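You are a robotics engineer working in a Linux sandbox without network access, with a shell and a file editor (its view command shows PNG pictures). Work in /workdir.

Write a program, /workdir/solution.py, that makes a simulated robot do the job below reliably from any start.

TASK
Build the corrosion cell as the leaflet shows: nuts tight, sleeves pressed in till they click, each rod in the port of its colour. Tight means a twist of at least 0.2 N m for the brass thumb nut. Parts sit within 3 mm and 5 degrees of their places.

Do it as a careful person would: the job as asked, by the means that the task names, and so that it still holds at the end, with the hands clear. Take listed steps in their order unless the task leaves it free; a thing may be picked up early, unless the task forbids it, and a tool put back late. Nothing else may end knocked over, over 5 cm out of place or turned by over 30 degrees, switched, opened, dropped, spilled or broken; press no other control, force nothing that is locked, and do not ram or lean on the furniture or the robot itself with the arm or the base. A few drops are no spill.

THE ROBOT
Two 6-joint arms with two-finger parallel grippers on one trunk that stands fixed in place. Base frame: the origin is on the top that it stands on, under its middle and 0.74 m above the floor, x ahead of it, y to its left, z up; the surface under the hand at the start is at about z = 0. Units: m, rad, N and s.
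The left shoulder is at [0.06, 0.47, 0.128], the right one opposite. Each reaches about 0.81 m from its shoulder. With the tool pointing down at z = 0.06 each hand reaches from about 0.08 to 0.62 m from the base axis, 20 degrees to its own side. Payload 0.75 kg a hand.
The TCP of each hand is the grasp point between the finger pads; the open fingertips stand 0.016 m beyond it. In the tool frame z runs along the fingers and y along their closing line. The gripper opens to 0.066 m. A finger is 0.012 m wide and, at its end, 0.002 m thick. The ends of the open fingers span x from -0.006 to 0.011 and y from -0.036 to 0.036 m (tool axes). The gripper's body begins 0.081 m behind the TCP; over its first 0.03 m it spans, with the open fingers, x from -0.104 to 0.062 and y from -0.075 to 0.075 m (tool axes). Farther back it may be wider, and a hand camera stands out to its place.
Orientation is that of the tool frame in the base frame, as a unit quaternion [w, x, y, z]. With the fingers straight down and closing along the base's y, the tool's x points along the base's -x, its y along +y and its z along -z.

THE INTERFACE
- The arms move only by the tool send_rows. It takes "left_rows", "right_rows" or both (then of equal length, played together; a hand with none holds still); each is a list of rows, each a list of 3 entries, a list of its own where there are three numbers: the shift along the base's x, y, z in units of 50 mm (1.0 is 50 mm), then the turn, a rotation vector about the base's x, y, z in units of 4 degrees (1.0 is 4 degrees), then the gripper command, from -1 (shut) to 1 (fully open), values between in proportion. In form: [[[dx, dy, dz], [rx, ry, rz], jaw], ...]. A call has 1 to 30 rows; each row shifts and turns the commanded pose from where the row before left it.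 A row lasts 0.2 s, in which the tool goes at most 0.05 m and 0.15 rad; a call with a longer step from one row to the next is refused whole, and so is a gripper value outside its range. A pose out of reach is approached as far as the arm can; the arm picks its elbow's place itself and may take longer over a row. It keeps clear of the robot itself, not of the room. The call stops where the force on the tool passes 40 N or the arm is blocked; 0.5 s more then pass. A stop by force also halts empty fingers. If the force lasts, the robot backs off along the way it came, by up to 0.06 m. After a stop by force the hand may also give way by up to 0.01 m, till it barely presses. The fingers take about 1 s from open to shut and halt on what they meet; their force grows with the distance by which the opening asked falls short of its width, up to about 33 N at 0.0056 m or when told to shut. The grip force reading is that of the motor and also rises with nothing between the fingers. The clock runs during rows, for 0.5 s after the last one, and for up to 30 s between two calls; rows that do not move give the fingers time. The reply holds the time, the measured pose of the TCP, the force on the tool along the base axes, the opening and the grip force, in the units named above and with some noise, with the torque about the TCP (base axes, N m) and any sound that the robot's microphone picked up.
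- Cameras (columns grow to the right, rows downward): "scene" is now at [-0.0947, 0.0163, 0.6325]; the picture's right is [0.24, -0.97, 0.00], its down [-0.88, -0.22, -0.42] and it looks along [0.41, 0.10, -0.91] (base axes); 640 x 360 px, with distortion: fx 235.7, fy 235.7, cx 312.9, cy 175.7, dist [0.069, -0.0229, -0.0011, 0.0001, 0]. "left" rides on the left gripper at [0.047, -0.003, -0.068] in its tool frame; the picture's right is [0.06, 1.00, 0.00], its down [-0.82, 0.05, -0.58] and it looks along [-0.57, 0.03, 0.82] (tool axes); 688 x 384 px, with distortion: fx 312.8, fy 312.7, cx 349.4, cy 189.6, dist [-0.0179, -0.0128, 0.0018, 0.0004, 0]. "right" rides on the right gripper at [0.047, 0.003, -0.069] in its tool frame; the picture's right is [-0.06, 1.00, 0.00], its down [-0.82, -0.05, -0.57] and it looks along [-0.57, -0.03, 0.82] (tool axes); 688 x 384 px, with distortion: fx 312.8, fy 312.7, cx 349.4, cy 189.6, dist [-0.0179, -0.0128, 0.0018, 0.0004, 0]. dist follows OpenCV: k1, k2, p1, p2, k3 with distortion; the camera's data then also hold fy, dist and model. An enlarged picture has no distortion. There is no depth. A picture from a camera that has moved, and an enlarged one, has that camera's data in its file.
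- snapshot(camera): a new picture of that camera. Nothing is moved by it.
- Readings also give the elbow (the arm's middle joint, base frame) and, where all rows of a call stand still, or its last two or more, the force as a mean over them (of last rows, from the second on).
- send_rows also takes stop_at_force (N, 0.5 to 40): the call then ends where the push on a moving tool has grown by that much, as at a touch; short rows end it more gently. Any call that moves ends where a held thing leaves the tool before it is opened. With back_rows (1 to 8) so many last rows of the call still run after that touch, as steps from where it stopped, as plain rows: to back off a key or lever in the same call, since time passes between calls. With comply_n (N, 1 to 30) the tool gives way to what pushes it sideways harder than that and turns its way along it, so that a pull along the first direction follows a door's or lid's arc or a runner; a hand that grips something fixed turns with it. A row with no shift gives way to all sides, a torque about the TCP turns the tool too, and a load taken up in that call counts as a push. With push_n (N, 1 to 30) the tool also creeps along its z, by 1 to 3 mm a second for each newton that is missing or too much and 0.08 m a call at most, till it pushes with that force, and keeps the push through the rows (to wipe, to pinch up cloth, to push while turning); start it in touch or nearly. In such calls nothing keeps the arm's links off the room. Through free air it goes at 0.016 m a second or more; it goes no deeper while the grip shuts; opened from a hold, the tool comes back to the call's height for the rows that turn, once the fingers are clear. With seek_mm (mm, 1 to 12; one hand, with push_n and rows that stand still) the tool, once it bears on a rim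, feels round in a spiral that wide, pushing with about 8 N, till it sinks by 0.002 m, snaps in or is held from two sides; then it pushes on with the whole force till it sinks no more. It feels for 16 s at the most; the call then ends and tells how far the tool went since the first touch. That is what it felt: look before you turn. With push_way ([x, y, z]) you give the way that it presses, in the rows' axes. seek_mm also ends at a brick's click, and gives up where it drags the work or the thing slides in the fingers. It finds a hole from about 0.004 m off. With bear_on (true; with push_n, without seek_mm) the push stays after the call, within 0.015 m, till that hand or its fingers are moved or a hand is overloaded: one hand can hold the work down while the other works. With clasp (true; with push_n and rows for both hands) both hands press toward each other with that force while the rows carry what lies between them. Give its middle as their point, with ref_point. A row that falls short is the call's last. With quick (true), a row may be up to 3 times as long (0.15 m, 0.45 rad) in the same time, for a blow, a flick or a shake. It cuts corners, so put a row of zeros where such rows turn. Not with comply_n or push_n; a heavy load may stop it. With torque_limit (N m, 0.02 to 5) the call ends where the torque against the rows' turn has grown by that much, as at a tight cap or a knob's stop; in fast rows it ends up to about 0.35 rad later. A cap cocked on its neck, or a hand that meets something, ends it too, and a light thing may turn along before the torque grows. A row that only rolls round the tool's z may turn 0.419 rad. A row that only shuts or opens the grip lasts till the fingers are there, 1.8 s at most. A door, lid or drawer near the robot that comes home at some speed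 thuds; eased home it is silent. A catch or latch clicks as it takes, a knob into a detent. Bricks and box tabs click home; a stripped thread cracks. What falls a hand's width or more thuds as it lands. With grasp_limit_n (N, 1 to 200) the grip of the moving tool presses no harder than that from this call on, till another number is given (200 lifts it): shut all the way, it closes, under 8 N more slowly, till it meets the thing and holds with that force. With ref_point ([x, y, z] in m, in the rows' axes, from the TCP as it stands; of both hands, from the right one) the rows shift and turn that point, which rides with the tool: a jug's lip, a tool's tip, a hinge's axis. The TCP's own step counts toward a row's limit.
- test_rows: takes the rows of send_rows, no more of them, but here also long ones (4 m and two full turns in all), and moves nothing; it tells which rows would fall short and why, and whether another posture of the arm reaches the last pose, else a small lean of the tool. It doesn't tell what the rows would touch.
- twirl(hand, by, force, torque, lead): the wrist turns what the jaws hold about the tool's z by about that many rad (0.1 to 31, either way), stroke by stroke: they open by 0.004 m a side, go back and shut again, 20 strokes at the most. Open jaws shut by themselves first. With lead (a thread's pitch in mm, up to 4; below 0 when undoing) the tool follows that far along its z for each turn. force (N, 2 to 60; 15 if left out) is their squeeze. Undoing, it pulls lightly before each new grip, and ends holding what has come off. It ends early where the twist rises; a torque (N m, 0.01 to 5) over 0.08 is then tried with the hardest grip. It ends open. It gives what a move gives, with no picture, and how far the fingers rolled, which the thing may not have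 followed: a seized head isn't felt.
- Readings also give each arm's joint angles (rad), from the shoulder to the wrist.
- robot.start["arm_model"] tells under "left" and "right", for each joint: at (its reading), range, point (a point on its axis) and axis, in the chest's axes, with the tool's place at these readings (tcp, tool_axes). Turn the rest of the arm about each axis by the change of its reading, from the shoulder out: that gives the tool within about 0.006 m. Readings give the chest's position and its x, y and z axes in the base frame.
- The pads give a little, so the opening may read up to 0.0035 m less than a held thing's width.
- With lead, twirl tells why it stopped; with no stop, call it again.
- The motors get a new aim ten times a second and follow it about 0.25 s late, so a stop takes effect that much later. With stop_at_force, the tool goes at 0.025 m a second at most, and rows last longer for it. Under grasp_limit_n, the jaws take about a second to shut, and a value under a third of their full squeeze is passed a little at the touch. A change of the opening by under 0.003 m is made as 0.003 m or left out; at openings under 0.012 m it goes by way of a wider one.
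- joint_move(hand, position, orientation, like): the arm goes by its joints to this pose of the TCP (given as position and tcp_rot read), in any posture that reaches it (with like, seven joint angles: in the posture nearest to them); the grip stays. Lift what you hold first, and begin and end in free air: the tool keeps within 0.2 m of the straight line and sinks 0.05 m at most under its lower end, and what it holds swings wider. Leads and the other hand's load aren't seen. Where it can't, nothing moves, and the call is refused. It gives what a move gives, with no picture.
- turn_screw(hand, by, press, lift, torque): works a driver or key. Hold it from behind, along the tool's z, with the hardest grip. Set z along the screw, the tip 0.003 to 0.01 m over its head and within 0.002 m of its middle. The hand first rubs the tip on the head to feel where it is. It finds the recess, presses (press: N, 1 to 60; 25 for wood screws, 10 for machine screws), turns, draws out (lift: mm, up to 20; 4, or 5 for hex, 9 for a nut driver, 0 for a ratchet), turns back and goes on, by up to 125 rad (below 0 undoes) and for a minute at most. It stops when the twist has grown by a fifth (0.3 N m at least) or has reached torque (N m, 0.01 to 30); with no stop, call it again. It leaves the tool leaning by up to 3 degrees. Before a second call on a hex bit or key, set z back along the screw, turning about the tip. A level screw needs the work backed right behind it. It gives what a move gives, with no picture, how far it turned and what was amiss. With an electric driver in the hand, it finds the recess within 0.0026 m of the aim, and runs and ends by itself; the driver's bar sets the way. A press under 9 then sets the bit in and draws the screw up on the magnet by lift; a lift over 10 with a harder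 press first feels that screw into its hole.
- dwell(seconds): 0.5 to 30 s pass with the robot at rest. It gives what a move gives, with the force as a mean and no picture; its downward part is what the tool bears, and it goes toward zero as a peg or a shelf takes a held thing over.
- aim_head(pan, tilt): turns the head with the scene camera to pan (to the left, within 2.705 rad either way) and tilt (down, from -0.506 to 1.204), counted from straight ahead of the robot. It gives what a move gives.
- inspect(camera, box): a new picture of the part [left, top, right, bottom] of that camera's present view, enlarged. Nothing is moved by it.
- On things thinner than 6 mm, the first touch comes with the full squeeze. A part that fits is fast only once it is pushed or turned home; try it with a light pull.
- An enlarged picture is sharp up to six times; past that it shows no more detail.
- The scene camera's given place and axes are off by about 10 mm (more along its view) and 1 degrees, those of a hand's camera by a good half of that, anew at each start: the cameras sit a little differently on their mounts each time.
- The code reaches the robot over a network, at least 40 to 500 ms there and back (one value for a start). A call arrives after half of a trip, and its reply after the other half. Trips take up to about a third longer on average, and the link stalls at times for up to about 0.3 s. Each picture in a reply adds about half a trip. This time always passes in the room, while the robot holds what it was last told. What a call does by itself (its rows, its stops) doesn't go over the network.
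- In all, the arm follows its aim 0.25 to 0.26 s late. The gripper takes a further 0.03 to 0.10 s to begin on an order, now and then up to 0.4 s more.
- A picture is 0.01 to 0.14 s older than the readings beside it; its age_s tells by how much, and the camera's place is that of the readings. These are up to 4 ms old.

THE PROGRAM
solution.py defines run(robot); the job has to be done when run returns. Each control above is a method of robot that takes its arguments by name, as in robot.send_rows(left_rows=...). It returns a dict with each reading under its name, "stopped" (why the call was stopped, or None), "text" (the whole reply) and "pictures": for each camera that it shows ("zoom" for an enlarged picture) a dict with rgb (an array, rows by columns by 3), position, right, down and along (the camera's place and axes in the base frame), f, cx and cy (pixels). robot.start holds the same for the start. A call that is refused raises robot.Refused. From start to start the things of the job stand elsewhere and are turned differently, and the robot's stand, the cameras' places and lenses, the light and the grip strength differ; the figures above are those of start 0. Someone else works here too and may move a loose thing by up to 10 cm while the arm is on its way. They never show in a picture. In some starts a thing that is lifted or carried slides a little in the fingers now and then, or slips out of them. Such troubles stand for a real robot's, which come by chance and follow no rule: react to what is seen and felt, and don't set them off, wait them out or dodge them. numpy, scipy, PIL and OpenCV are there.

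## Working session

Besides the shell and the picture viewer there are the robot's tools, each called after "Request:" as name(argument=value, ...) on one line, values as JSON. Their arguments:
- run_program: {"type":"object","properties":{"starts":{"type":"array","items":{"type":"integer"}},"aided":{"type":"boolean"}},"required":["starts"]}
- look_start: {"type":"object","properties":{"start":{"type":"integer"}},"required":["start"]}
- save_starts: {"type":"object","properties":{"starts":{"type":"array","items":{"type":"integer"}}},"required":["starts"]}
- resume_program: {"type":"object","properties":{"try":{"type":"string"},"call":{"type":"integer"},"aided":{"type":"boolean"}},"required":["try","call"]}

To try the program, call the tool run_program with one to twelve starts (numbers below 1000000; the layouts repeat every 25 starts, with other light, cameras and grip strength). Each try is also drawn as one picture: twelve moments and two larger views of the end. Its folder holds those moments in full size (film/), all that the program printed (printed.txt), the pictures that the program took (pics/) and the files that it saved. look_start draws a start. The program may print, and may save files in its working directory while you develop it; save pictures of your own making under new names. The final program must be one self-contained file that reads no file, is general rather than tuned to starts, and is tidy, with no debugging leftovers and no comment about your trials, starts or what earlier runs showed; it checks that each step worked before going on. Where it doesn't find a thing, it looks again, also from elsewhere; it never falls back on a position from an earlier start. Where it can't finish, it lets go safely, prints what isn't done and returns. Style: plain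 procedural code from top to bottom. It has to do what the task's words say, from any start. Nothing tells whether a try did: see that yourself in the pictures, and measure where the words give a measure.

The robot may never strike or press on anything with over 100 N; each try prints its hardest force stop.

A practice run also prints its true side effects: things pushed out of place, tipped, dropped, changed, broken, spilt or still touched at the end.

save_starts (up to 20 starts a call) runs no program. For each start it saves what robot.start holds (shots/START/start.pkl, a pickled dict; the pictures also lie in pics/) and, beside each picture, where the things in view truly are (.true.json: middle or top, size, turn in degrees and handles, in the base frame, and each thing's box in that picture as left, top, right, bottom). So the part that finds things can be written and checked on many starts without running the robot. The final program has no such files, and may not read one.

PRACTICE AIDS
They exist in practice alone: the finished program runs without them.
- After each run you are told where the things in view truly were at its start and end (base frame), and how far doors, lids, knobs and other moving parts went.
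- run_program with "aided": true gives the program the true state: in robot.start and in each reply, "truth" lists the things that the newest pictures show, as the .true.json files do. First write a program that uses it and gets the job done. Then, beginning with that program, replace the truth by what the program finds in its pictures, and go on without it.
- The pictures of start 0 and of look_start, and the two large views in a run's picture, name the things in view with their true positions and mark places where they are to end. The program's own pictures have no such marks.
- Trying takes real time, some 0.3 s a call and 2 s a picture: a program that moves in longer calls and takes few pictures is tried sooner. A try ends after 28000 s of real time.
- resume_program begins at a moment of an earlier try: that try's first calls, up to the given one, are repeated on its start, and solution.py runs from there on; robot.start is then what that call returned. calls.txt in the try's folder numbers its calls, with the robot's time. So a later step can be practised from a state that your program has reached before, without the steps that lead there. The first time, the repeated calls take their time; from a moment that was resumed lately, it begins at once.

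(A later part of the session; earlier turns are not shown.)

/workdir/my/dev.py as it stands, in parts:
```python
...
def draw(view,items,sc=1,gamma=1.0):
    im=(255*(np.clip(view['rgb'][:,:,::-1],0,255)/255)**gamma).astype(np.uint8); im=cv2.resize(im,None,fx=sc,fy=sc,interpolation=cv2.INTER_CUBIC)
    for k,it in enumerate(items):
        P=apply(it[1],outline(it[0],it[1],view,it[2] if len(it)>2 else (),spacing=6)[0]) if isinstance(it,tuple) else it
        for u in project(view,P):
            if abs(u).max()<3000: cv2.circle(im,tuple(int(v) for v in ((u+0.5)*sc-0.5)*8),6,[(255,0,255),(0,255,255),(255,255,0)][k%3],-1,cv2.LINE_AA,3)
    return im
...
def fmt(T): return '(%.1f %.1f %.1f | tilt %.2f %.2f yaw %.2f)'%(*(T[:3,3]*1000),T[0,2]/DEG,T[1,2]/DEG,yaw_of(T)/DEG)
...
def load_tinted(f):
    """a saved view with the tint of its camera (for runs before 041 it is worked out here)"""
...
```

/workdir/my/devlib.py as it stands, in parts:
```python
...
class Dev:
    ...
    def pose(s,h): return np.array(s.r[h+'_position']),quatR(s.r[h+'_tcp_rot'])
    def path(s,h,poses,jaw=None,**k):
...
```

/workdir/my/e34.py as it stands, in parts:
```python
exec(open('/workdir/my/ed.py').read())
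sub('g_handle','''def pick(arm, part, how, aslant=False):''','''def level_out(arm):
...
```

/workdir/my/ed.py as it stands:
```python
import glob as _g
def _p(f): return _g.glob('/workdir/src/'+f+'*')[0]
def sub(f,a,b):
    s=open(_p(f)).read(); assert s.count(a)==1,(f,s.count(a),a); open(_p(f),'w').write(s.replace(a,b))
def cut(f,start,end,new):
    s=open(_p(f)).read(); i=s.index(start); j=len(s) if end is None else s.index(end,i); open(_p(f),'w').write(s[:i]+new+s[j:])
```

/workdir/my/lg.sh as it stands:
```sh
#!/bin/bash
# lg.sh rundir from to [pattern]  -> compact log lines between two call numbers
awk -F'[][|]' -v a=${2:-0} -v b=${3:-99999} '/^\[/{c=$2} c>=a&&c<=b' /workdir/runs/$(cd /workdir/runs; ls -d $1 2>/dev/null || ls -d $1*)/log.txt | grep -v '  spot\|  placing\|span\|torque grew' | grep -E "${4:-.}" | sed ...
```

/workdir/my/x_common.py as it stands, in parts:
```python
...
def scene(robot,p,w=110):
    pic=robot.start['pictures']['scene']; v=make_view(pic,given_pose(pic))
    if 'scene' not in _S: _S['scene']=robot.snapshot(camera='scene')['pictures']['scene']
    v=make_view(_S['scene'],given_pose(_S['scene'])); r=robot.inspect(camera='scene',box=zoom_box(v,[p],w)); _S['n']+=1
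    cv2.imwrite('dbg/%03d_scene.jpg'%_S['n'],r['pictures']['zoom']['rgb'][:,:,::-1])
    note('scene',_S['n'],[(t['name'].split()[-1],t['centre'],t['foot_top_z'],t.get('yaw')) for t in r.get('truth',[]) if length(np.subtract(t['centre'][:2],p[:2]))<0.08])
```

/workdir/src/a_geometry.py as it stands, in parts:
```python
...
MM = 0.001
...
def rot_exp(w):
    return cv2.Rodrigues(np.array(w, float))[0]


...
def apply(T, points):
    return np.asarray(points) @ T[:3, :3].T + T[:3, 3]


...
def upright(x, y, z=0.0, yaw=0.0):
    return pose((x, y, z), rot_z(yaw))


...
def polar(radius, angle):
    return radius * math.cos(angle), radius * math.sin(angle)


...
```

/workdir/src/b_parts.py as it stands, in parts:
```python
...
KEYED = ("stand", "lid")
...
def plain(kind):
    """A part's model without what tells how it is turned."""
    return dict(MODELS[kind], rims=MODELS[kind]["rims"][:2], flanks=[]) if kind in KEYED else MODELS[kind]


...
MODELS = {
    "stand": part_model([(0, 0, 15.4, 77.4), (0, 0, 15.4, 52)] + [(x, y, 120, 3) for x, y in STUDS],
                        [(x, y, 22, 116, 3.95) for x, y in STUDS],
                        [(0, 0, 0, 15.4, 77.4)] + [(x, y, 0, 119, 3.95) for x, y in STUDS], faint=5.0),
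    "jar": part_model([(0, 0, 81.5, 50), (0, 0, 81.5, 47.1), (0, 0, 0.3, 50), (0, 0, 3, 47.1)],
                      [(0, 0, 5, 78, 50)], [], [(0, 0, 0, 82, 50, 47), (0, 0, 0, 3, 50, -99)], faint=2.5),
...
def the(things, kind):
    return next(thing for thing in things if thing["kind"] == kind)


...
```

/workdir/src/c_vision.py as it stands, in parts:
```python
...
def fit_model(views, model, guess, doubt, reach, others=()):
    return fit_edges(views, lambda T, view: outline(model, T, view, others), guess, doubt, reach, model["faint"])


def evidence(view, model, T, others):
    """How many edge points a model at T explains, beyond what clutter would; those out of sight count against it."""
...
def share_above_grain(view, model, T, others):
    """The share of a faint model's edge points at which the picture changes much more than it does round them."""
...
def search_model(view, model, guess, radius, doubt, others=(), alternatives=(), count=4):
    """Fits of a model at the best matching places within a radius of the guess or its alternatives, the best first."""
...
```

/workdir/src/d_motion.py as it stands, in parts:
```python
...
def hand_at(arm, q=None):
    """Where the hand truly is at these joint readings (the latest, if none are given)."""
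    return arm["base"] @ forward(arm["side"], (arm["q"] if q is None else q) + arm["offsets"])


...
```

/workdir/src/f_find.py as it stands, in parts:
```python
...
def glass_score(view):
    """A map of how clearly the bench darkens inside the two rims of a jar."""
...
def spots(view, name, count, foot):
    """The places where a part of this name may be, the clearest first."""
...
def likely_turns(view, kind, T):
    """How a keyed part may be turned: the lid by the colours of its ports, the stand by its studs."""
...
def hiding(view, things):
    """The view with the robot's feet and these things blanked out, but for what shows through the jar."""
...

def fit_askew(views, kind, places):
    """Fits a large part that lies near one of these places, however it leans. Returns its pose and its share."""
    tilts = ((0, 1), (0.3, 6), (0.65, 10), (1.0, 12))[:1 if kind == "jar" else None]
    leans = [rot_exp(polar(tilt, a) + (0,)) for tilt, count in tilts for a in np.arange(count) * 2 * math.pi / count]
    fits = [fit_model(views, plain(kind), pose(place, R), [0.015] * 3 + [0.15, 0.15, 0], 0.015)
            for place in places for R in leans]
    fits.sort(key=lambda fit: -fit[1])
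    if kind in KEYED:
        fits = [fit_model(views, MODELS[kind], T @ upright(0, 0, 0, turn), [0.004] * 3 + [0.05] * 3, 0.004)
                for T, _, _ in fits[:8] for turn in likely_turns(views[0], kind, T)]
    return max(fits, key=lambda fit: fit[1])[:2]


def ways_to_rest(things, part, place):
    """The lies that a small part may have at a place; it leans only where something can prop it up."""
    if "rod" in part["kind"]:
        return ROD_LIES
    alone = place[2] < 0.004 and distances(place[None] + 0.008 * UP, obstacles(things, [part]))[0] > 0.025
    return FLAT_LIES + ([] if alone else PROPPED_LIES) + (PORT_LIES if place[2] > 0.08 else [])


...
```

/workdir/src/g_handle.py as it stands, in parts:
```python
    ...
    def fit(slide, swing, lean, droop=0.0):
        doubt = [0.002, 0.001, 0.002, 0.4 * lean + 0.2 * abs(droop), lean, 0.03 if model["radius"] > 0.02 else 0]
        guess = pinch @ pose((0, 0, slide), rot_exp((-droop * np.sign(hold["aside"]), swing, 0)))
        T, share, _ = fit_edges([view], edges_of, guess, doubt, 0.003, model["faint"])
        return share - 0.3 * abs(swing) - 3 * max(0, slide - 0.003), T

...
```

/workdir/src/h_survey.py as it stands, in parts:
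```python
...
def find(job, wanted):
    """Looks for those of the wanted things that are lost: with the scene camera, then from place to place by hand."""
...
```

```bash
cd /workdir; W=200 my/lg.sh 063_start12 133 186 '.'; d=runs/063_start12/dbg; ls $d | grep jpg | sed -n 31,44p | tr '\n' ' '
```

```text
133 askew jar ['#29', '#30'] (333.8 -51.8 8.9 | 0.2 -0.4 -0.0) 0.57 T 330 -50 z 9..91 -47.0
133 searching ['jar'] []
133 PLAN jar None None inf 0
133 PLAN NEARER right [30. 0.] 0.7174612883346158 (120.0 60.0 0 | 0 0.0 -0.0)
135 measure jar #31 (333.9 -52.3 8.9 | 0 0 -0.0) 0.61 T 330 -50 z 9..91 -47.0
135 above grain 0.67
138 closed in (-0.6 0.5 0.4 | -0.1 0 0.0)
139 measure jar #32 (334.0 -52.2 8.2 | 0 0.1 -0.0) 0.67 T 330 -50 z 9..91 -47.0
139 above grain 0.51
140 closed 0.0043 33.7
142 load jar #33 0.69 [-0.65 -0.73 -1.85 0.05 0.06 0.29] (334.5 -53.7 46.0 | 0.3 0.5 -0.4) T 330 -51 z 43..128 -48.0
142 route 0.022 0 (3, 2, [5, 6, 8, 53, 33, 24, 17])
144 load jar #34 0.68 [-0.3 0.57 2.03 0.06 0.21 0.22] (121.0 60.3 40.2 | -0.3 0 19.9) T 116 61 z 38..122 -30.0
146 set down [-0.34 -0.24 1.29] [-1.7 -4.5 -1.8]
149 PLAN jar right [80. 0.] 0.6866821842420763 0
151 measure jar #35 (120.2 60.0 0.5 | -0.1 -0.2 20.0) 0.55 T 115 61 z 0..82 -30.0
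151 above grain 0.65
153 closed in (0.5 -0.2 0.2 | 0.3 -0.1 -0.1)
154 measure jar #36 (119.3 60.2 2.0 | 0.1 -0.1 20.0) 0.53 T 115 61 z 0..82 -30.0
154 above grain 0.62
155 closed 0.0043 32.4
157 load jar #37 0.62 [ 0.2 -0.94 -0.07 -0.01 -0.06 -0.24] (120.1 57.7 37.1 | 0 0.5 20.1) T 116 59 z 34..118 -29.0
158 > send_rows F [-6.5, -13.3, -7.4] w 0 | stopped in row 8 (right hand): the held thing left the tool; the commanded pose is now the measured one
158 TROUBLE the right arm was stopped on its way: stopped in row 8 (right hand): the held thing left the tool; the commanded pose is now the measured one File "solution.py", line 831, in play_freely
161 STEP install_next ['jar'] 
174 scene view #38
174 askew from afar jar #39 (332.1 -53.9 15.0 | -5.7 2.0 -0.0) 0.40 
178 askew jar ['#40', '#41'] (333.5 -55.4 15.9 | -4.6 -2.9 -0.0) 0.33 
178 searching ['jar'] []
178 PLAN jar None None inf 0
178 PLAN NEARER right [140. 0.] 0.7135306315840165 (120.0 60.0 0 | 0 0.0 -0.0)
180 measure jar #42 (337.4 -53.7 16.0 | -3.6 -5.0 0.1) 0.41 
180 above grain 0.58
183 closed in (-0.1 -0.2 -0.5 | -0.1 0.2 -0.0)
184 measure jar #43 (337.3 -52.8 16.6 | -3.0 -5.7 0.2) 0.48 
184 above grain 0.51
185 closed 0 25.6
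185 TROUBLE the jar was missed File "solution.py", line 1711, in pick
031_jar.jpg 032_jar.jpg 033_load_jar.jpg 034_load_jar.jpg 035_jar.jpg 036_jar.jpg 037_load_jar.jpg 038_scene.jpg 039_afar_jar.jpg 040_askew_jar.jpg 041_askew_jar.jpg 042_jar.jpg 043_jar.jpg 044_jar.jpg 
```

View /workdir/runs/063_start12/film.png

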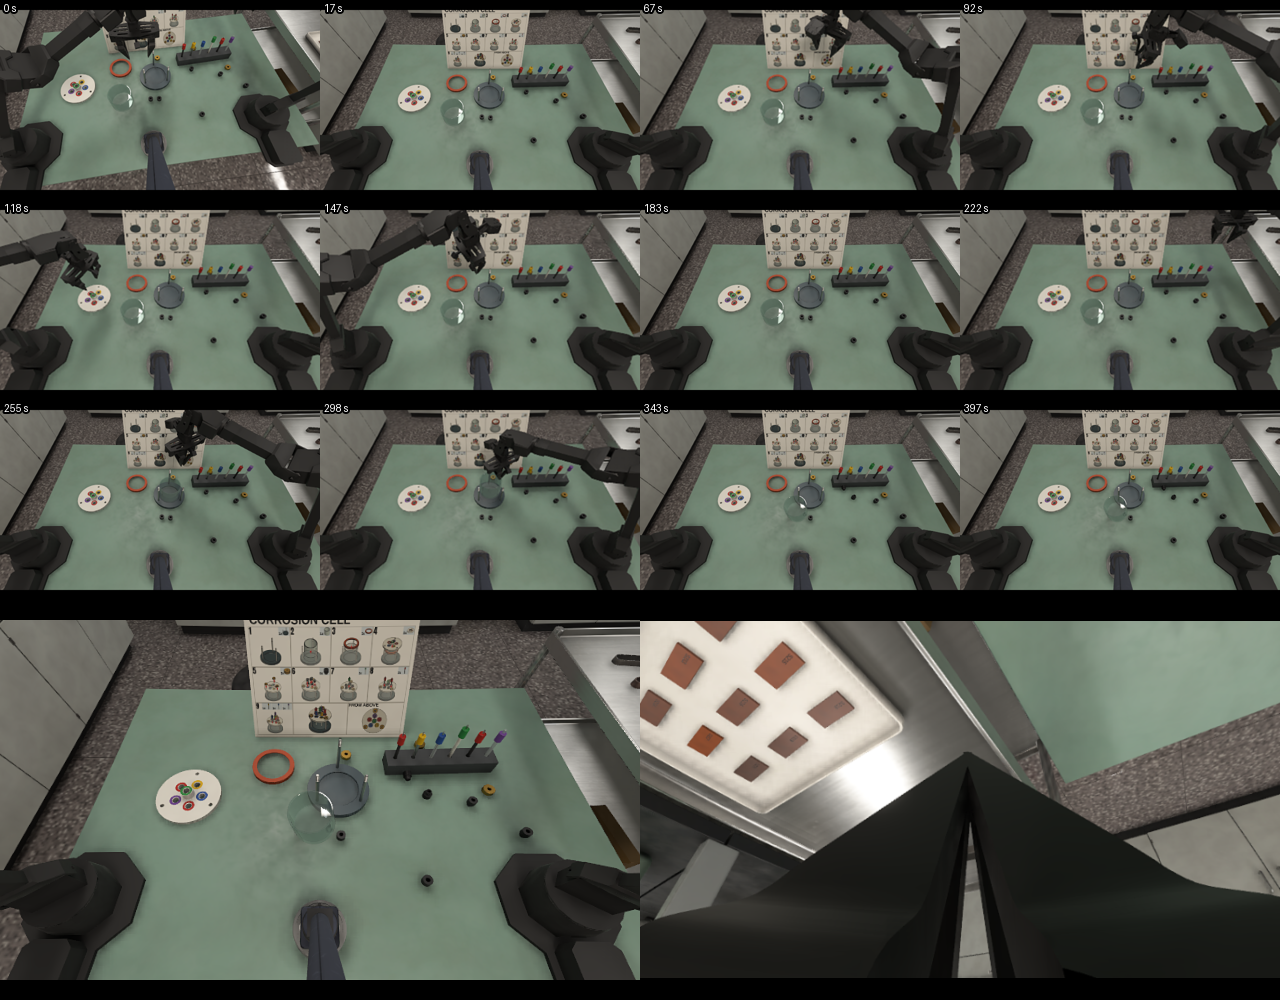

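```bash
cd /workdir; for f in runs/0[3-6]*_start*/log.txt; do awk -v d=$(basename $(dirname $f)) '/DROP [a-z]/{dr=1} /closed 0/{c=$1; ph="lift"; dr=0} / load /{ph="carry"; k=$3} /PLAN/{k=$3} /> send_rows.*left the tool/{match($0,/row [0-9]+/); print d,k,ph,substr($0,RSTART,RLENGTH),"closed",c,"stop",$1}' $f; done; echo; echo "slides > 3 mm:"; for f in runs/05[5-9]_start*/log.txt; do awk -v d=$(basename $(dirname $f)) '/closed 0/{n=0} / load /{n++; s=$0; sub(/^[^[]*\[[^]]*\][^[]*\[/,"",s); split(s,a," "); if (a[3]>3) printf "%s %s n=%d %.0f; ",d,$3,n,a[3]}' $f; done
```

```text
032_start5 nut lift row 6 closed [206|319|625] stop [207|321|627]
033_start10 nut carry row 8 closed [185|354|563] stop [188|361|572]
033_start12 gasket carry row 5 closed [146|263|428] stop [149|268|435]
033_start12 nut lift row 6 closed [263|472|694] stop [264|474|697]
038_start34 nut lift row 5 closed [196|378|625] stop [197|380|627]
038_start34 nut lift row 5 closed [252|482|764] stop [253|484|765]
038_start41 gasket lift row 6 closed [116|239|423] stop [117|242|425]
038_start41 nut carry row 10 closed [267|524|787] stop [270|530|794]
039_start17 lid carry row 8 closed [228|363|618] stop [231|368|625]
040_start53 gasket lift row 6 closed [136|240|469] stop [137|242|471]
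040_start63 nut carry row 8 closed [206|365|654] stop [209|370|661]
040_start63 nut carry row 30 closed [441|853|1336] stop [444|863|1349]
046_start75 lid lift row 6 closed [137|278|618] stop [138|280|620]
055_start229 nut carry row 7 closed [233|520|816] stop [321|733|1122]
055_start230 jar carry row 5 closed [98|188|462] stop [101|192|468]
055_start39 nut lift row 7 closed [242|444|798] stop [243|446|800]
055_start39 nut carry row 4 closed [277|507|889] stop [430|829|1364]
055_start94 nut carry row 5 closed [379|766|1337] stop [382|770|1342]
057_start228 nut lift row 7 closed [167|299|449] stop [168|302|451]
057_start228 RESCUE lift row 6 closed [252|442|643] stop [253|444|645]
058_start234 nut lift row 6 closed [182|340|651] stop [183|342|653]
058_start244 nut carry row 5 closed [225|434|798] stop [228|439|806]
059_start244 nut lift row 6 closed [312|600|889] stop [313|602|890]
059_start244 nut lift row 5 closed [373|723|1005] stop [374|725|1006]
059_start250 nut carry row 7 closed [195|401|640] stop [198|407|646]
059_start254 lid lift row 5 closed [134|245|485] stop [135|247|486]
059_start258 lid carry row 29 closed [148|265|499] stop [151|274|508]
061_start258 lid carry row 3 closed [180|336|58] stop [183|340|65]
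063_start12 jar carry row 8 closed [155|324|650] stop [158|330|660]
063_start3 gasket lift row 6 closed [159|403|781] stop [160|406|783]

slides > 3 mm:
055_start226 sleeve n=1 3; 055_start230 jar n=2 3; 055_start37 nut n=1 5; 055_start37 nut n=2 4; 055_start37 nut n=3 9; 055_start37 nut n=4 5; 055_start37 sleeve n=5 4; 055_start37 sleeve n=7 3; 055_start37 sleeve n=8 6; 055_start37 sleeve n=9 7; 055_start37 sleeve n=10 6; 055_start37 sleeve n=11 5; 055_start37 sleeve n=3 13; 055_start37 sleeve n=5 5; 055_start37 sleeve n=7 6; 055_start37 sleeve n=8 6; 055_start37 sleeve n=10 6; 055_start37 sleeve n=11 5; 055_start37 sleeve n=2 8; 055_start37 sleeve n=3 3; 055_start39 sleeve n=2 3; 055_start39 sleeve n=2 5; 057_start177 jar n=3 4; 057_start228 jar n=2 3; 057_start228 nut n=1 8; 057_start228 nut n=1 4; 057_start231 nut n=2 4; 057_start232 jar n=4 3; 057_start233 jar n=3 4; 058_start240 nut n=2 4; 059_start244 jar n=7 4; 059_start244 jar n=2 4; 059_start244 nut n=1 4; 059_start250 long n=2 6; 059_start251 jar n=1 5; 059_start254 jar n=1 3; 059_start255 sleeve n=1 4; 059_start258 jar n=6 3; 059_start264 lid n=2 3; 
```

```bash
cd /workdir; python3 - <<'EOF'
import cv2
a=cv2.imread('runs/063_start12/dbg/038_scene.jpg'); print(a.shape); b=cv2.imread('runs/063_start6/dbg/070_afar_lid.jpg')
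import numpy as np
cv2.imwrite('my/a.png',np.hstack([a[100:700,750:1400],b[100:700,700:1350]]))
EOF
grep -l "DROP.*jar" runs/04*/log.txt | while read f; do echo $f $(grep -E "DROP (on|after).*jar" $f | cut -c1-200); done | head -20; sed -n 110,168p src/a_geometry.py | grep -n -A6 "def tool_axes"
```

```text
(923, 1959, 3)
51:def tool_axes(heading, pitch=0.0):
52-    """Fingers down, the camera looking toward heading; with pitch the fingertips lead that way."""
53-    return rot_z(heading) @ rot_y(math.pi - pitch)
54-
55-
56-def bearing(side, p):
57-    return math.atan2(p[1] - SHOULDER[side][1], p[0] - SHOULDER[side][0])
```

View /workdir/my/a.png

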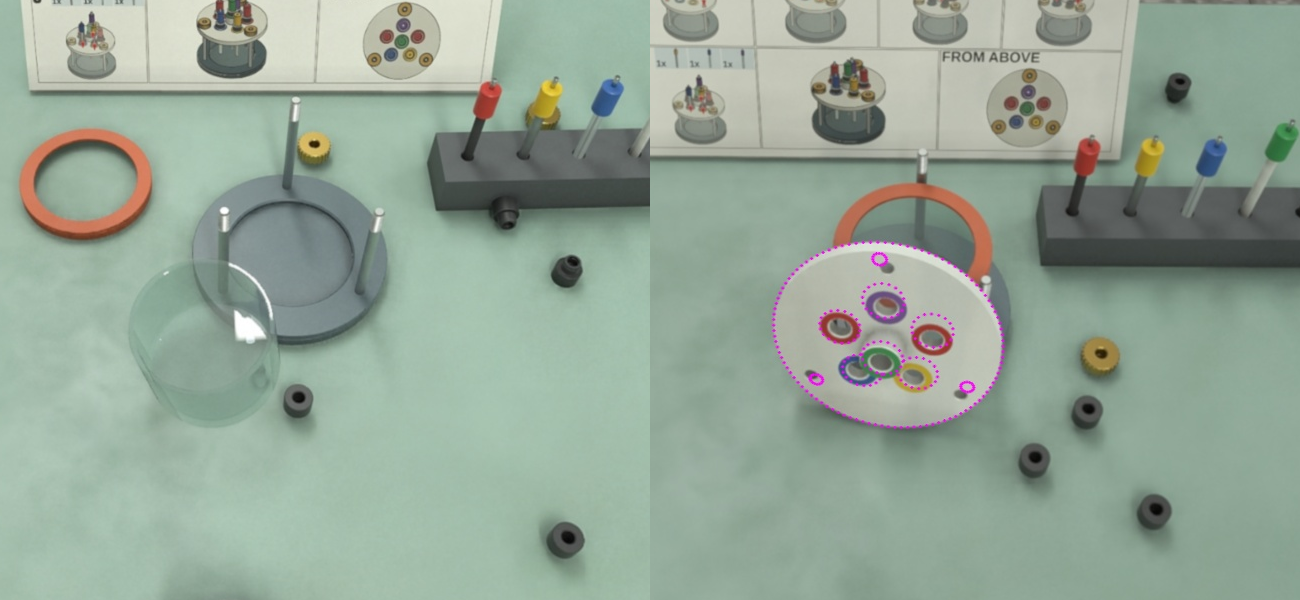

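```bash
cd /workdir; cat > my/t_askew2.py <<'EOF'
exec(open('/workdir/my/dev.py').read())
import time
note=lambda *a:print(*a)
def st(run,n): return pickle.load(open('/workdir/runs/%s/states/%d.pkl'%(run,n),'rb'))['job']
v=load_tinted('/workdir/runs/063_start12/dbg/038_scene.pkl'); job=st('063_start12',161); things=job['things']
arm=job['arms'][0]; print([fmt(hand_at(a)@a['grip']) for a in job['arms'] if a['grip'] is not None])
print(glass_score(hiding(v,things)).max(),glass_score(v).max(), spots(v,'jar',3,0))
t=time.time()
fell=(hand_at(arm)@arm['grip'])[:3,3]*(1,1,0)
alts=[pose(fell+(0,0,50*MM*math.sin(tl)),rot_exp(polar(tl,a)+(0,))) for tl,n in((.25,6),(.5,10)) for a in np.arange(n)*2*math.pi/n]
fits=search_model(v,MODELS['jar'],pose(fell),0.14,[.01]*3+[.1,.1,0],(),alts,12)
print(time.time()-t)
for T,s,_ in fits: print(fmt(T),'%.2f'%s,'%.0f'%evidence(v,MODELS['jar'],T,()),'%.2f'%share_above_grain(v,MODELS['jar'],T,()))
im=draw(v,[(MODELS['jar'],fits[0][0])]); cv2.imwrite('/workdir/my/a.png',cv2.resize(im[250:600,800:1250],None,fx=2,fy=2))
EOF
python3 my/t_askew2.py
```

```text
['(237.7 12.2 194.8 | tilt -0.54 -1.21 yaw -10.02)']
0.30956948 0.34965992 [array([0.02, 0.01]), array([0.22, 0.02]), array([ 0.24, -0.45])]
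5.637134552001953
(238.7 9.0 4.1 | tilt -6.97 5.54 yaw -0.16) 0.67 43 0.77
(313.8 -45.3 25.4 | tilt -32.12 -2.37 yaw -1.98) 0.53 -35 0.58
(300.1 -58.7 27.7 | tilt -26.92 10.58 yaw -0.45) 0.50 -60 0.57
(297.5 -33.5 32.6 | tilt -27.01 -6.94 yaw -0.45) 0.50 -74 0.60
(316.1 -48.6 26.5 | tilt -22.60 18.90 yaw 1.84) 0.47 -73 0.63
(308.4 -51.4 29.5 | tilt -30.82 7.16 yaw 0.70) 0.47 -72 0.64
(301.3 -50.4 38.6 | tilt -30.87 7.13 yaw 0.71) 0.46 -69 0.66
(324.1 -50.9 19.5 | tilt -21.31 -0.66 yaw -1.27) 0.46 -80 0.61
(295.7 -65.4 24.3 | tilt -20.32 18.59 yaw 1.41) 0.45 -74 0.58
(289.3 -41.5 16.3 | tilt -15.56 -4.27 yaw -0.51) 0.44 -90 0.53
(310.9 -51.0 31.5 | tilt -28.91 -9.42 yaw 0.01) 0.43 -83 0.54
(305.1 -76.6 26.4 | tilt -24.71 9.39 yaw -0.33) 0.36 -100 0.55
```

View /workdir/my/a.png

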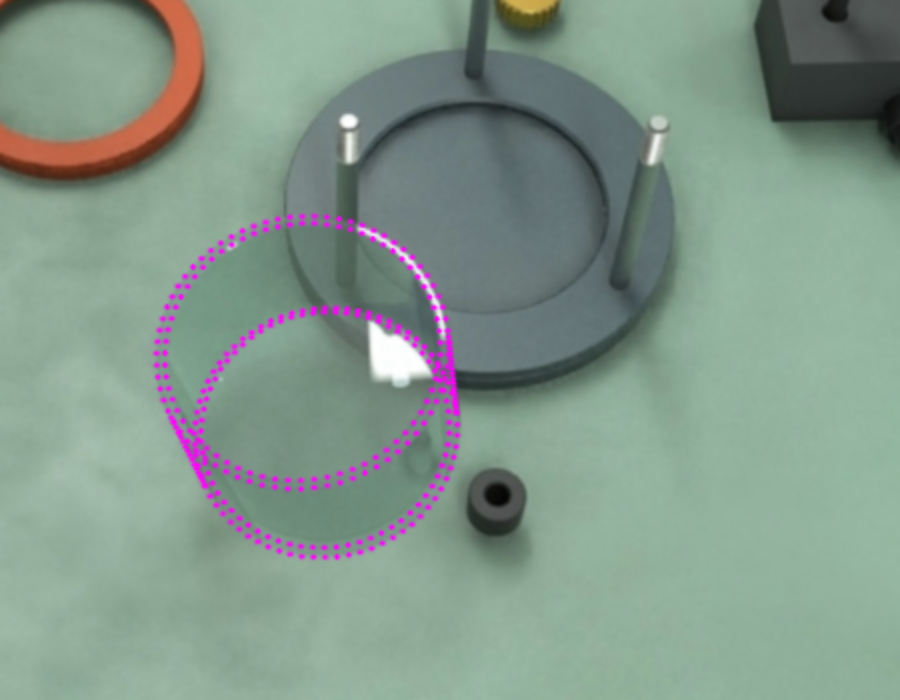

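```bash
cd /workdir; ls runs/063_start1/dbg | grep -E "scene.jpg"; ls runs/063_start4/dbg | grep -E "afar.*jpg"; ls runs/063_start7/dbg | grep -E "afar.*jpg"; python3 - <<'EOF'
import cv2,glob
import numpy as np
f=sorted(glob.glob('runs/063_start1/dbg/*scene.jpg'))[3]
a=cv2.imread(f); b=cv2.imread('runs/063_start4/dbg/038_afar_gasket.jpg'); c=cv2.imread('runs/063_start11/dbg/027_afar_gasket.jpg'); d=cv2.imread('runs/063_start7/dbg/019_afar_jar.jpg')
cr=lambda i,y,x:i[y:y+450,x:x+650]
cv2.imwrite('my/a.png',np.vstack([np.hstack([cr(a,280,700),cr(b,200,650)]),np.hstack([cr(c,200,650),cr(d,50,700)])]))
EOF
```

```text
001_scene.jpg
014_scene.jpg
018_scene.jpg
037_scene.jpg
054_scene.jpg
071_scene.jpg
088_scene.jpg
019_afar_jar.jpg
038_afar_gasket.jpg
019_afar_jar.jpg
```

View /workdir/my/a.png

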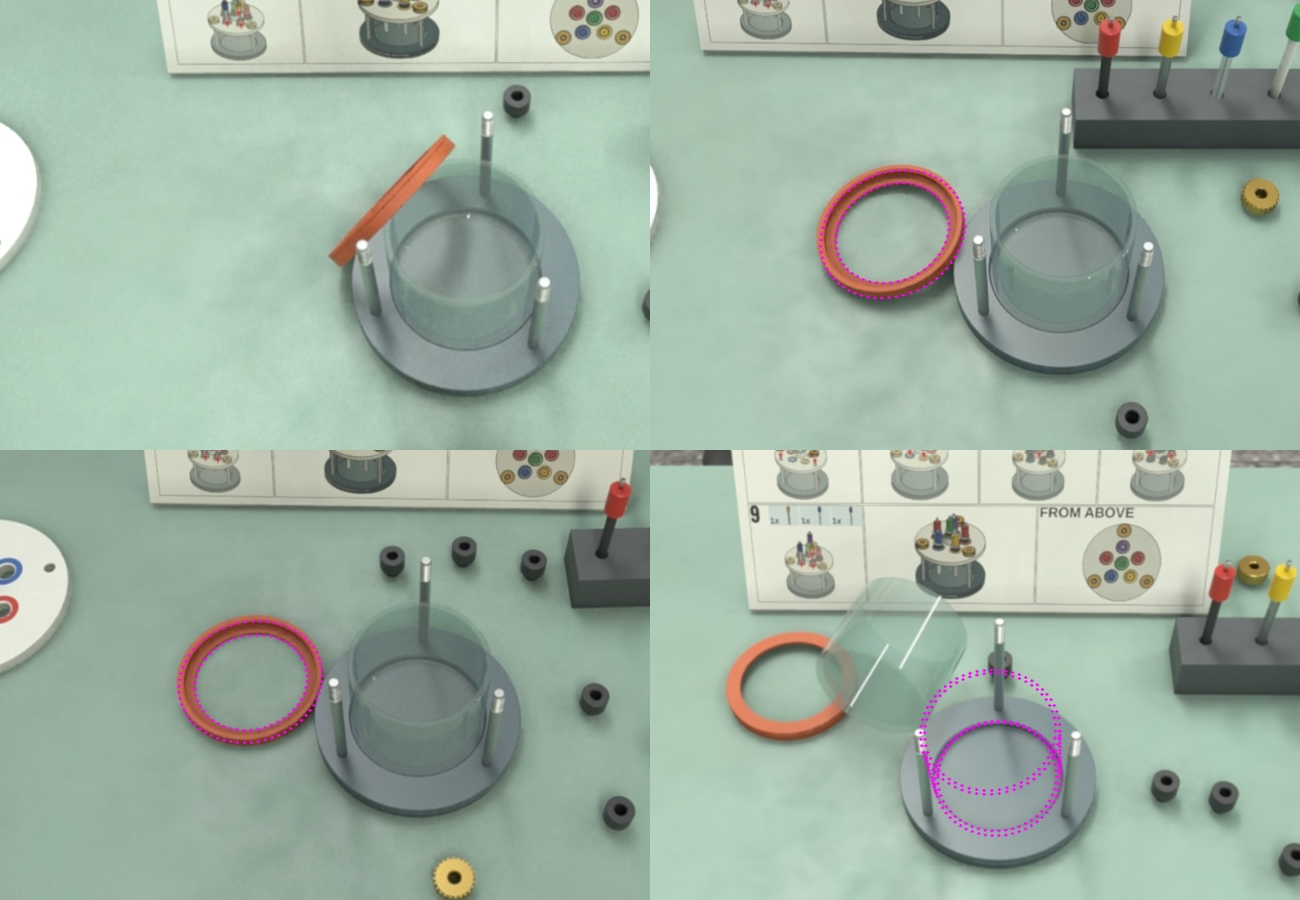

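```bash
cd /workdir; cat > my/e35.py <<'EOF'
exec(open('/workdir/my/ed.py').read())
cut('f_find','def fit_askew(','def ways_to_rest(','''def fit_askew(views, kind, places):
    """Fits a large part that lies near one of these places, however it leans. Returns the evidence and the pose."""
    tilts = ((0, 1), (0.25, 6), (0.6, 10), (0.95, 12), (1.25, 14))[:2 if kind == "jar" else None]
    leans = [rot_exp(polar(tilt, a) + (0,)) for tilt, count in tilts for a in np.arange(count) * 2 * math.pi / count]
    fits = [fit_model(views, plain(kind), pose(place, R), [0.015] * 3 + [0.15, 0.15, 0], 0.015)
            for place in places for R in leans]
    fits = sorted(fits, key=lambda fit: -fit[1])[:40]
    if kind in KEYED:
        fits = [fit_model(views, MODELS[kind], T @ upright(0, 0, 0, turn), [0.008] * 3 + [0.1] * 3, 0.008)
                for T, _, _ in fits for turn in likely_turns(views[0], kind, T)]
    return max(((np.mean([evidence(view, MODELS[kind], T, ()) for view in views]), T) for T, _, _ in fits),
               key=lambda fit: fit[0])


''')
EOF
python3 my/e35.py; cat > my/t_askew3.py <<'EOF'
exec(open('/workdir/my/dev.py').read())
import time,re
note=lambda *a:None
from multiprocessing import Pool
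def one(f):
    run=os.path.dirname(os.path.dirname(f)); n=int(os.path.basename(f)[:3]); kind=f[:-4].split('_')[-1]
    v=load_tinted(f); log=open(run+'/log.txt').read(); line=re.search(r'afar %s #%d .*'%(kind,n),log).group(0)
    calls=int(re.search(r'\[(\d+)\|[^\n]*afar %s #%d '%(kind,n),log).group(1))
    s=max(int(os.path.basename(p)[:-4]) for p in glob.glob(run+'/states/*.pkl') if int(os.path.basename(p)[:-4])<=calls)
    things=pickle.load(open(run+'/states/%d.pkl'%s,'rb'))['job']['things']; cell=the(things,'stand')['pose']
    t=time.time()
    if kind=='jar': near=[(*p,0.005) for p in spots(v,kind,3,0)]+[apply(cell,(0,0,0.012))]
    else: near=[(*p,l) for l in (0,.04,.08,.12) for p in spots(v,kind,1,l)]
    places=[np.add(p,d) for p in near for d in ([(0,0,0)]+[polar(0.018,a)+(0,) for a in np.arange(6)*math.pi/3] if kind=='jar' else [(0,0,0)])]
    w,T=fit_askew([v],kind,places)
    vs=[load_tinted(run+'/dbg/%03d_askew_%s.pkl'%(n+k,kind)) for k in(1,2)]
    w2,T2=fit_askew(vs,kind,[T[:3,3]])
    return '%s #%d %s | %.0f %s | %.0f %s | %s %.0fs'%(run[-8:],n,kind,w,fmt(T),w2,fmt(T2),line[line.find('TRUE'):][:28] if 'TRUE' in line else '',time.time()-t)
fs=sorted(glob.glob('/workdir/runs/063_*/dbg/*_afar_*.pkl')); fs=[f for f in fs if not('start11' in f and '027' not in f) and not('start0/' in f and int(os.path.basename(f)[:3])>48)]
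with Pool(2) as p:
    for r in p.imap(one,fs): print(r.replace('tilt ','').replace(' yaw',''),flush=True)
EOF
OMP_NUM_THREADS=1 timeout 560 python3 my/t_askew3.py
```

```text
3_start0 #19 jar | 48 (152.3 -39.8 13.2 | 0.53 -5.86 0.00) | -13 (151.4 -38.8 14.5 | 1.12 -7.29 -0.00) | TRUE 160 -49 z 6..105 -2 7s
3_start0 #38 gasket | 163 (156.0 -54.8 91.9 | 4.57 8.39 -0.57) | 161 (157.8 -55.5 87.6 | 3.70 8.10 0.00) | TRUE 166 -59 z 76..110 - 7s
3_start0 #48 gasket | 45 (314.2 -27.3 -11.6 | -0.08 0.38 0.01) | 64 (314.5 -28.4 -9.1 | 1.20 -1.07 -0.03) | TRUE 322 -35 z 0..11 -59 8s
3_start1 #19 jar | 26 (173.0 0.5 9.7 | -2.23 -0.04 0.14) | -3 (172.5 0.6 11.4 | -0.09 -0.05 0.00) | TRUE 174 -1 z 9..91 -53. 8s
_start11 #27 gasket | 47 (276.6 127.5 -5.1 | -0.30 2.76 -0.28) | 54 (278.4 129.3 -8.8 | 0.59 1.44 0.09) | TRUE 286 124 z 0..11 114 7s
_start12 #28 jar | 59 (341.8 -54.0 0.1 | -0.75 0.50 -0.00) | -20 (333.8 -51.8 8.9 | 0.14 -0.44 -0.00) | TRUE 330 -50 z 9..91 -47 7s
_start12 #39 jar | 44 (239.6 9.0 2.4 | -6.99 5.78 0.88) | -28 (237.4 8.6 9.4 | -8.28 5.70 -0.10) |  6s
3_start3 #27 gasket | 165 (216.7 4.8 101.7 | -18.54 8.18 -0.01) | 152 (216.4 4.8 102.8 | -19.87 8.74 -0.00) | TRUE 226 -1 z 79..138 -1 8s
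3_start3 #36 gasket | 144 (354.4 4.9 3.4 | 0.49 0.07 -0.00) | 164 (356.8 4.8 0.1 | -0.12 0.08 -0.01) | TRUE 368 -4 z 0..11 42.0 6s
3_start3 #44 gasket | 168 (189.1 16.7 84.3 | 0.35 0.24 -0.04) | 132 (189.9 16.5 82.7 | 0.24 -0.02 0.01) | TRUE 201 11 z 83..94 -39 6s
3_start3 #62 lid | 161 (499.0 320.9 -1.0 | -0.17 0.01 -157.69) | 296 (498.1 320.1 0.8 | 0.01 0.17 -157.42) | TRUE 514 310 z 0..28 111 18s
3_start3 #70 lid | 259 (218.0 43.5 111.6 | -11.02 -11.25 174.51) | 292 (217.2 43.2 112.9 | -10.99 -11.35 174.72) | TRUE 226 34 z 83..170 85 19s
3_start3 #81 lid | 260 (219.4 46.1 111.4 | -11.68 -11.93 174.76) | 295 (218.1 45.9 113.8 | -11.45 -12.16 175.00) | TRUE 227 37 z 82..172 85 20s
3_start4 #19 jar | 28 (247.0 -29.0 7.6 | -2.09 0.05 0.11) | -24 (245.8 -28.9 8.8 | -0.19 -0.16 -0.00) | TRUE 242 -28 z 9..91 -64 8s
3_start4 #38 gasket | 87 (277.5 95.8 -1.1 | 0.15 7.81 0.00) | 66 (277.5 97.1 -1.2 | 0.42 8.42 0.94) | TRUE 273 99 z -3..29 134 7s
3_start6 #29 gasket | 157 (302.1 3.8 90.8 | 0.01 7.50 0.82) | 135 (304.2 3.8 87.5 | -0.65 7.37 0.77) | TRUE 308 -1 z 78..109 -1 6s
3_start6 #39 gasket | 148 (295.2 -0.2 88.3 | -14.24 2.29 3.14) | 142 (295.6 0.0 87.5 | -14.25 2.06 -1.12) | TRUE 298 -5 z 72..114 16 5s
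3_start6 #58 lid | 215 (296.9 17.5 119.5 | -0.11 -0.12 -5.53) | 301 (296.5 17.6 119.9 | -0.06 -0.07 -5.65) | TRUE 300 12 z 120..148 - 16s
3_start6 #70 lid | 228 (244.3 13.7 72.3 | -53.26 8.73 -6.61) | -24 (240.7 4.8 70.3 | 25.51 -47.69 73.64) | TRUE 234 12 z -4..160 -9 16s
3_start6 #90 lid | 228 (244.2 13.7 72.5 | -53.27 8.75 -6.61) | -25 (240.0 4.3 72.0 | 26.32 -47.26 71.31) | TRUE 234 12 z -4..160 -9 16s
3_start6 #110 lid | 228 (244.2 13.7 72.5 | -53.27 8.75 -6.60) | -23 (231.6 7.3 79.5 | 26.44 -47.78 161.22) | TRUE 234 12 z -4..160 -9 17s
3_start7 #19 jar | -51 (310.4 11.7 9.4 | -24.52 -0.72 -1.50) | -111 (314.1 10.0 18.0 | 8.21 -6.23 -0.16) |  7s
3_start8 #27 gasket | 151 (280.7 9.0 90.6 | 4.13 4.98 0.28) | 97 (282.5 9.3 87.1 | 3.38 3.82 -0.64) | TRUE 281 5 z 80..107 -94 6s
3_start8 #38 gasket | 129 (242.2 -28.8 60.2 | -1.98 34.52 0.62) | 81 (246.3 -20.0 64.0 | -39.57 -30.89 3.71) | TRUE 240 -27 z 8..124 -4 8s
3_start8 #57 lid | 251 (282.1 11.1 119.8 | 0.08 0.02 86.80) | 290 (281.5 11.0 119.6 | 0.00 -0.09 86.57) | TRUE 280 7 z 120..148 -4 17s
3_start8 #69 lid | 253 (275.2 1.0 119.9 | 0.07 0.02 85.96) | 285 (274.7 1.0 120.1 | 0.04 -0.20 85.75) | TRUE 273 -3 z 120..148 - 18s
3_start9 #27 gasket | 167 (193.8 7.0 92.3 | 6.41 0.44 -0.01) | 142 (196.2 7.0 87.4 | 5.25 0.74 -0.24) | TRUE 190 12 z 81..105 17 7s
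3_start9 #38 gasket | 155 (196.8 32.2 101.9 | -2.14 -17.02 -1.76) | 134 (197.4 32.3 101.2 | -2.92 -17.21 -0.37) | TRUE 190 35 z 82..131 16 8s
3_start9 #58 lid | 256 (193.5 12.3 121.0 | 0.26 -0.06 -174.24) | 295 (193.7 12.2 120.3 | -0.19 0.08 -174.55) | TRUE 187 17 z 120..148 9 17s
3_start9 #70 lid | 259 (189.4 11.3 121.1 | 0.26 -0.04 -174.18) | 295 (189.7 11.0 119.8 | -0.14 0.13 -174.50) | TRUE 183 16 z 120..148 9 19s
```

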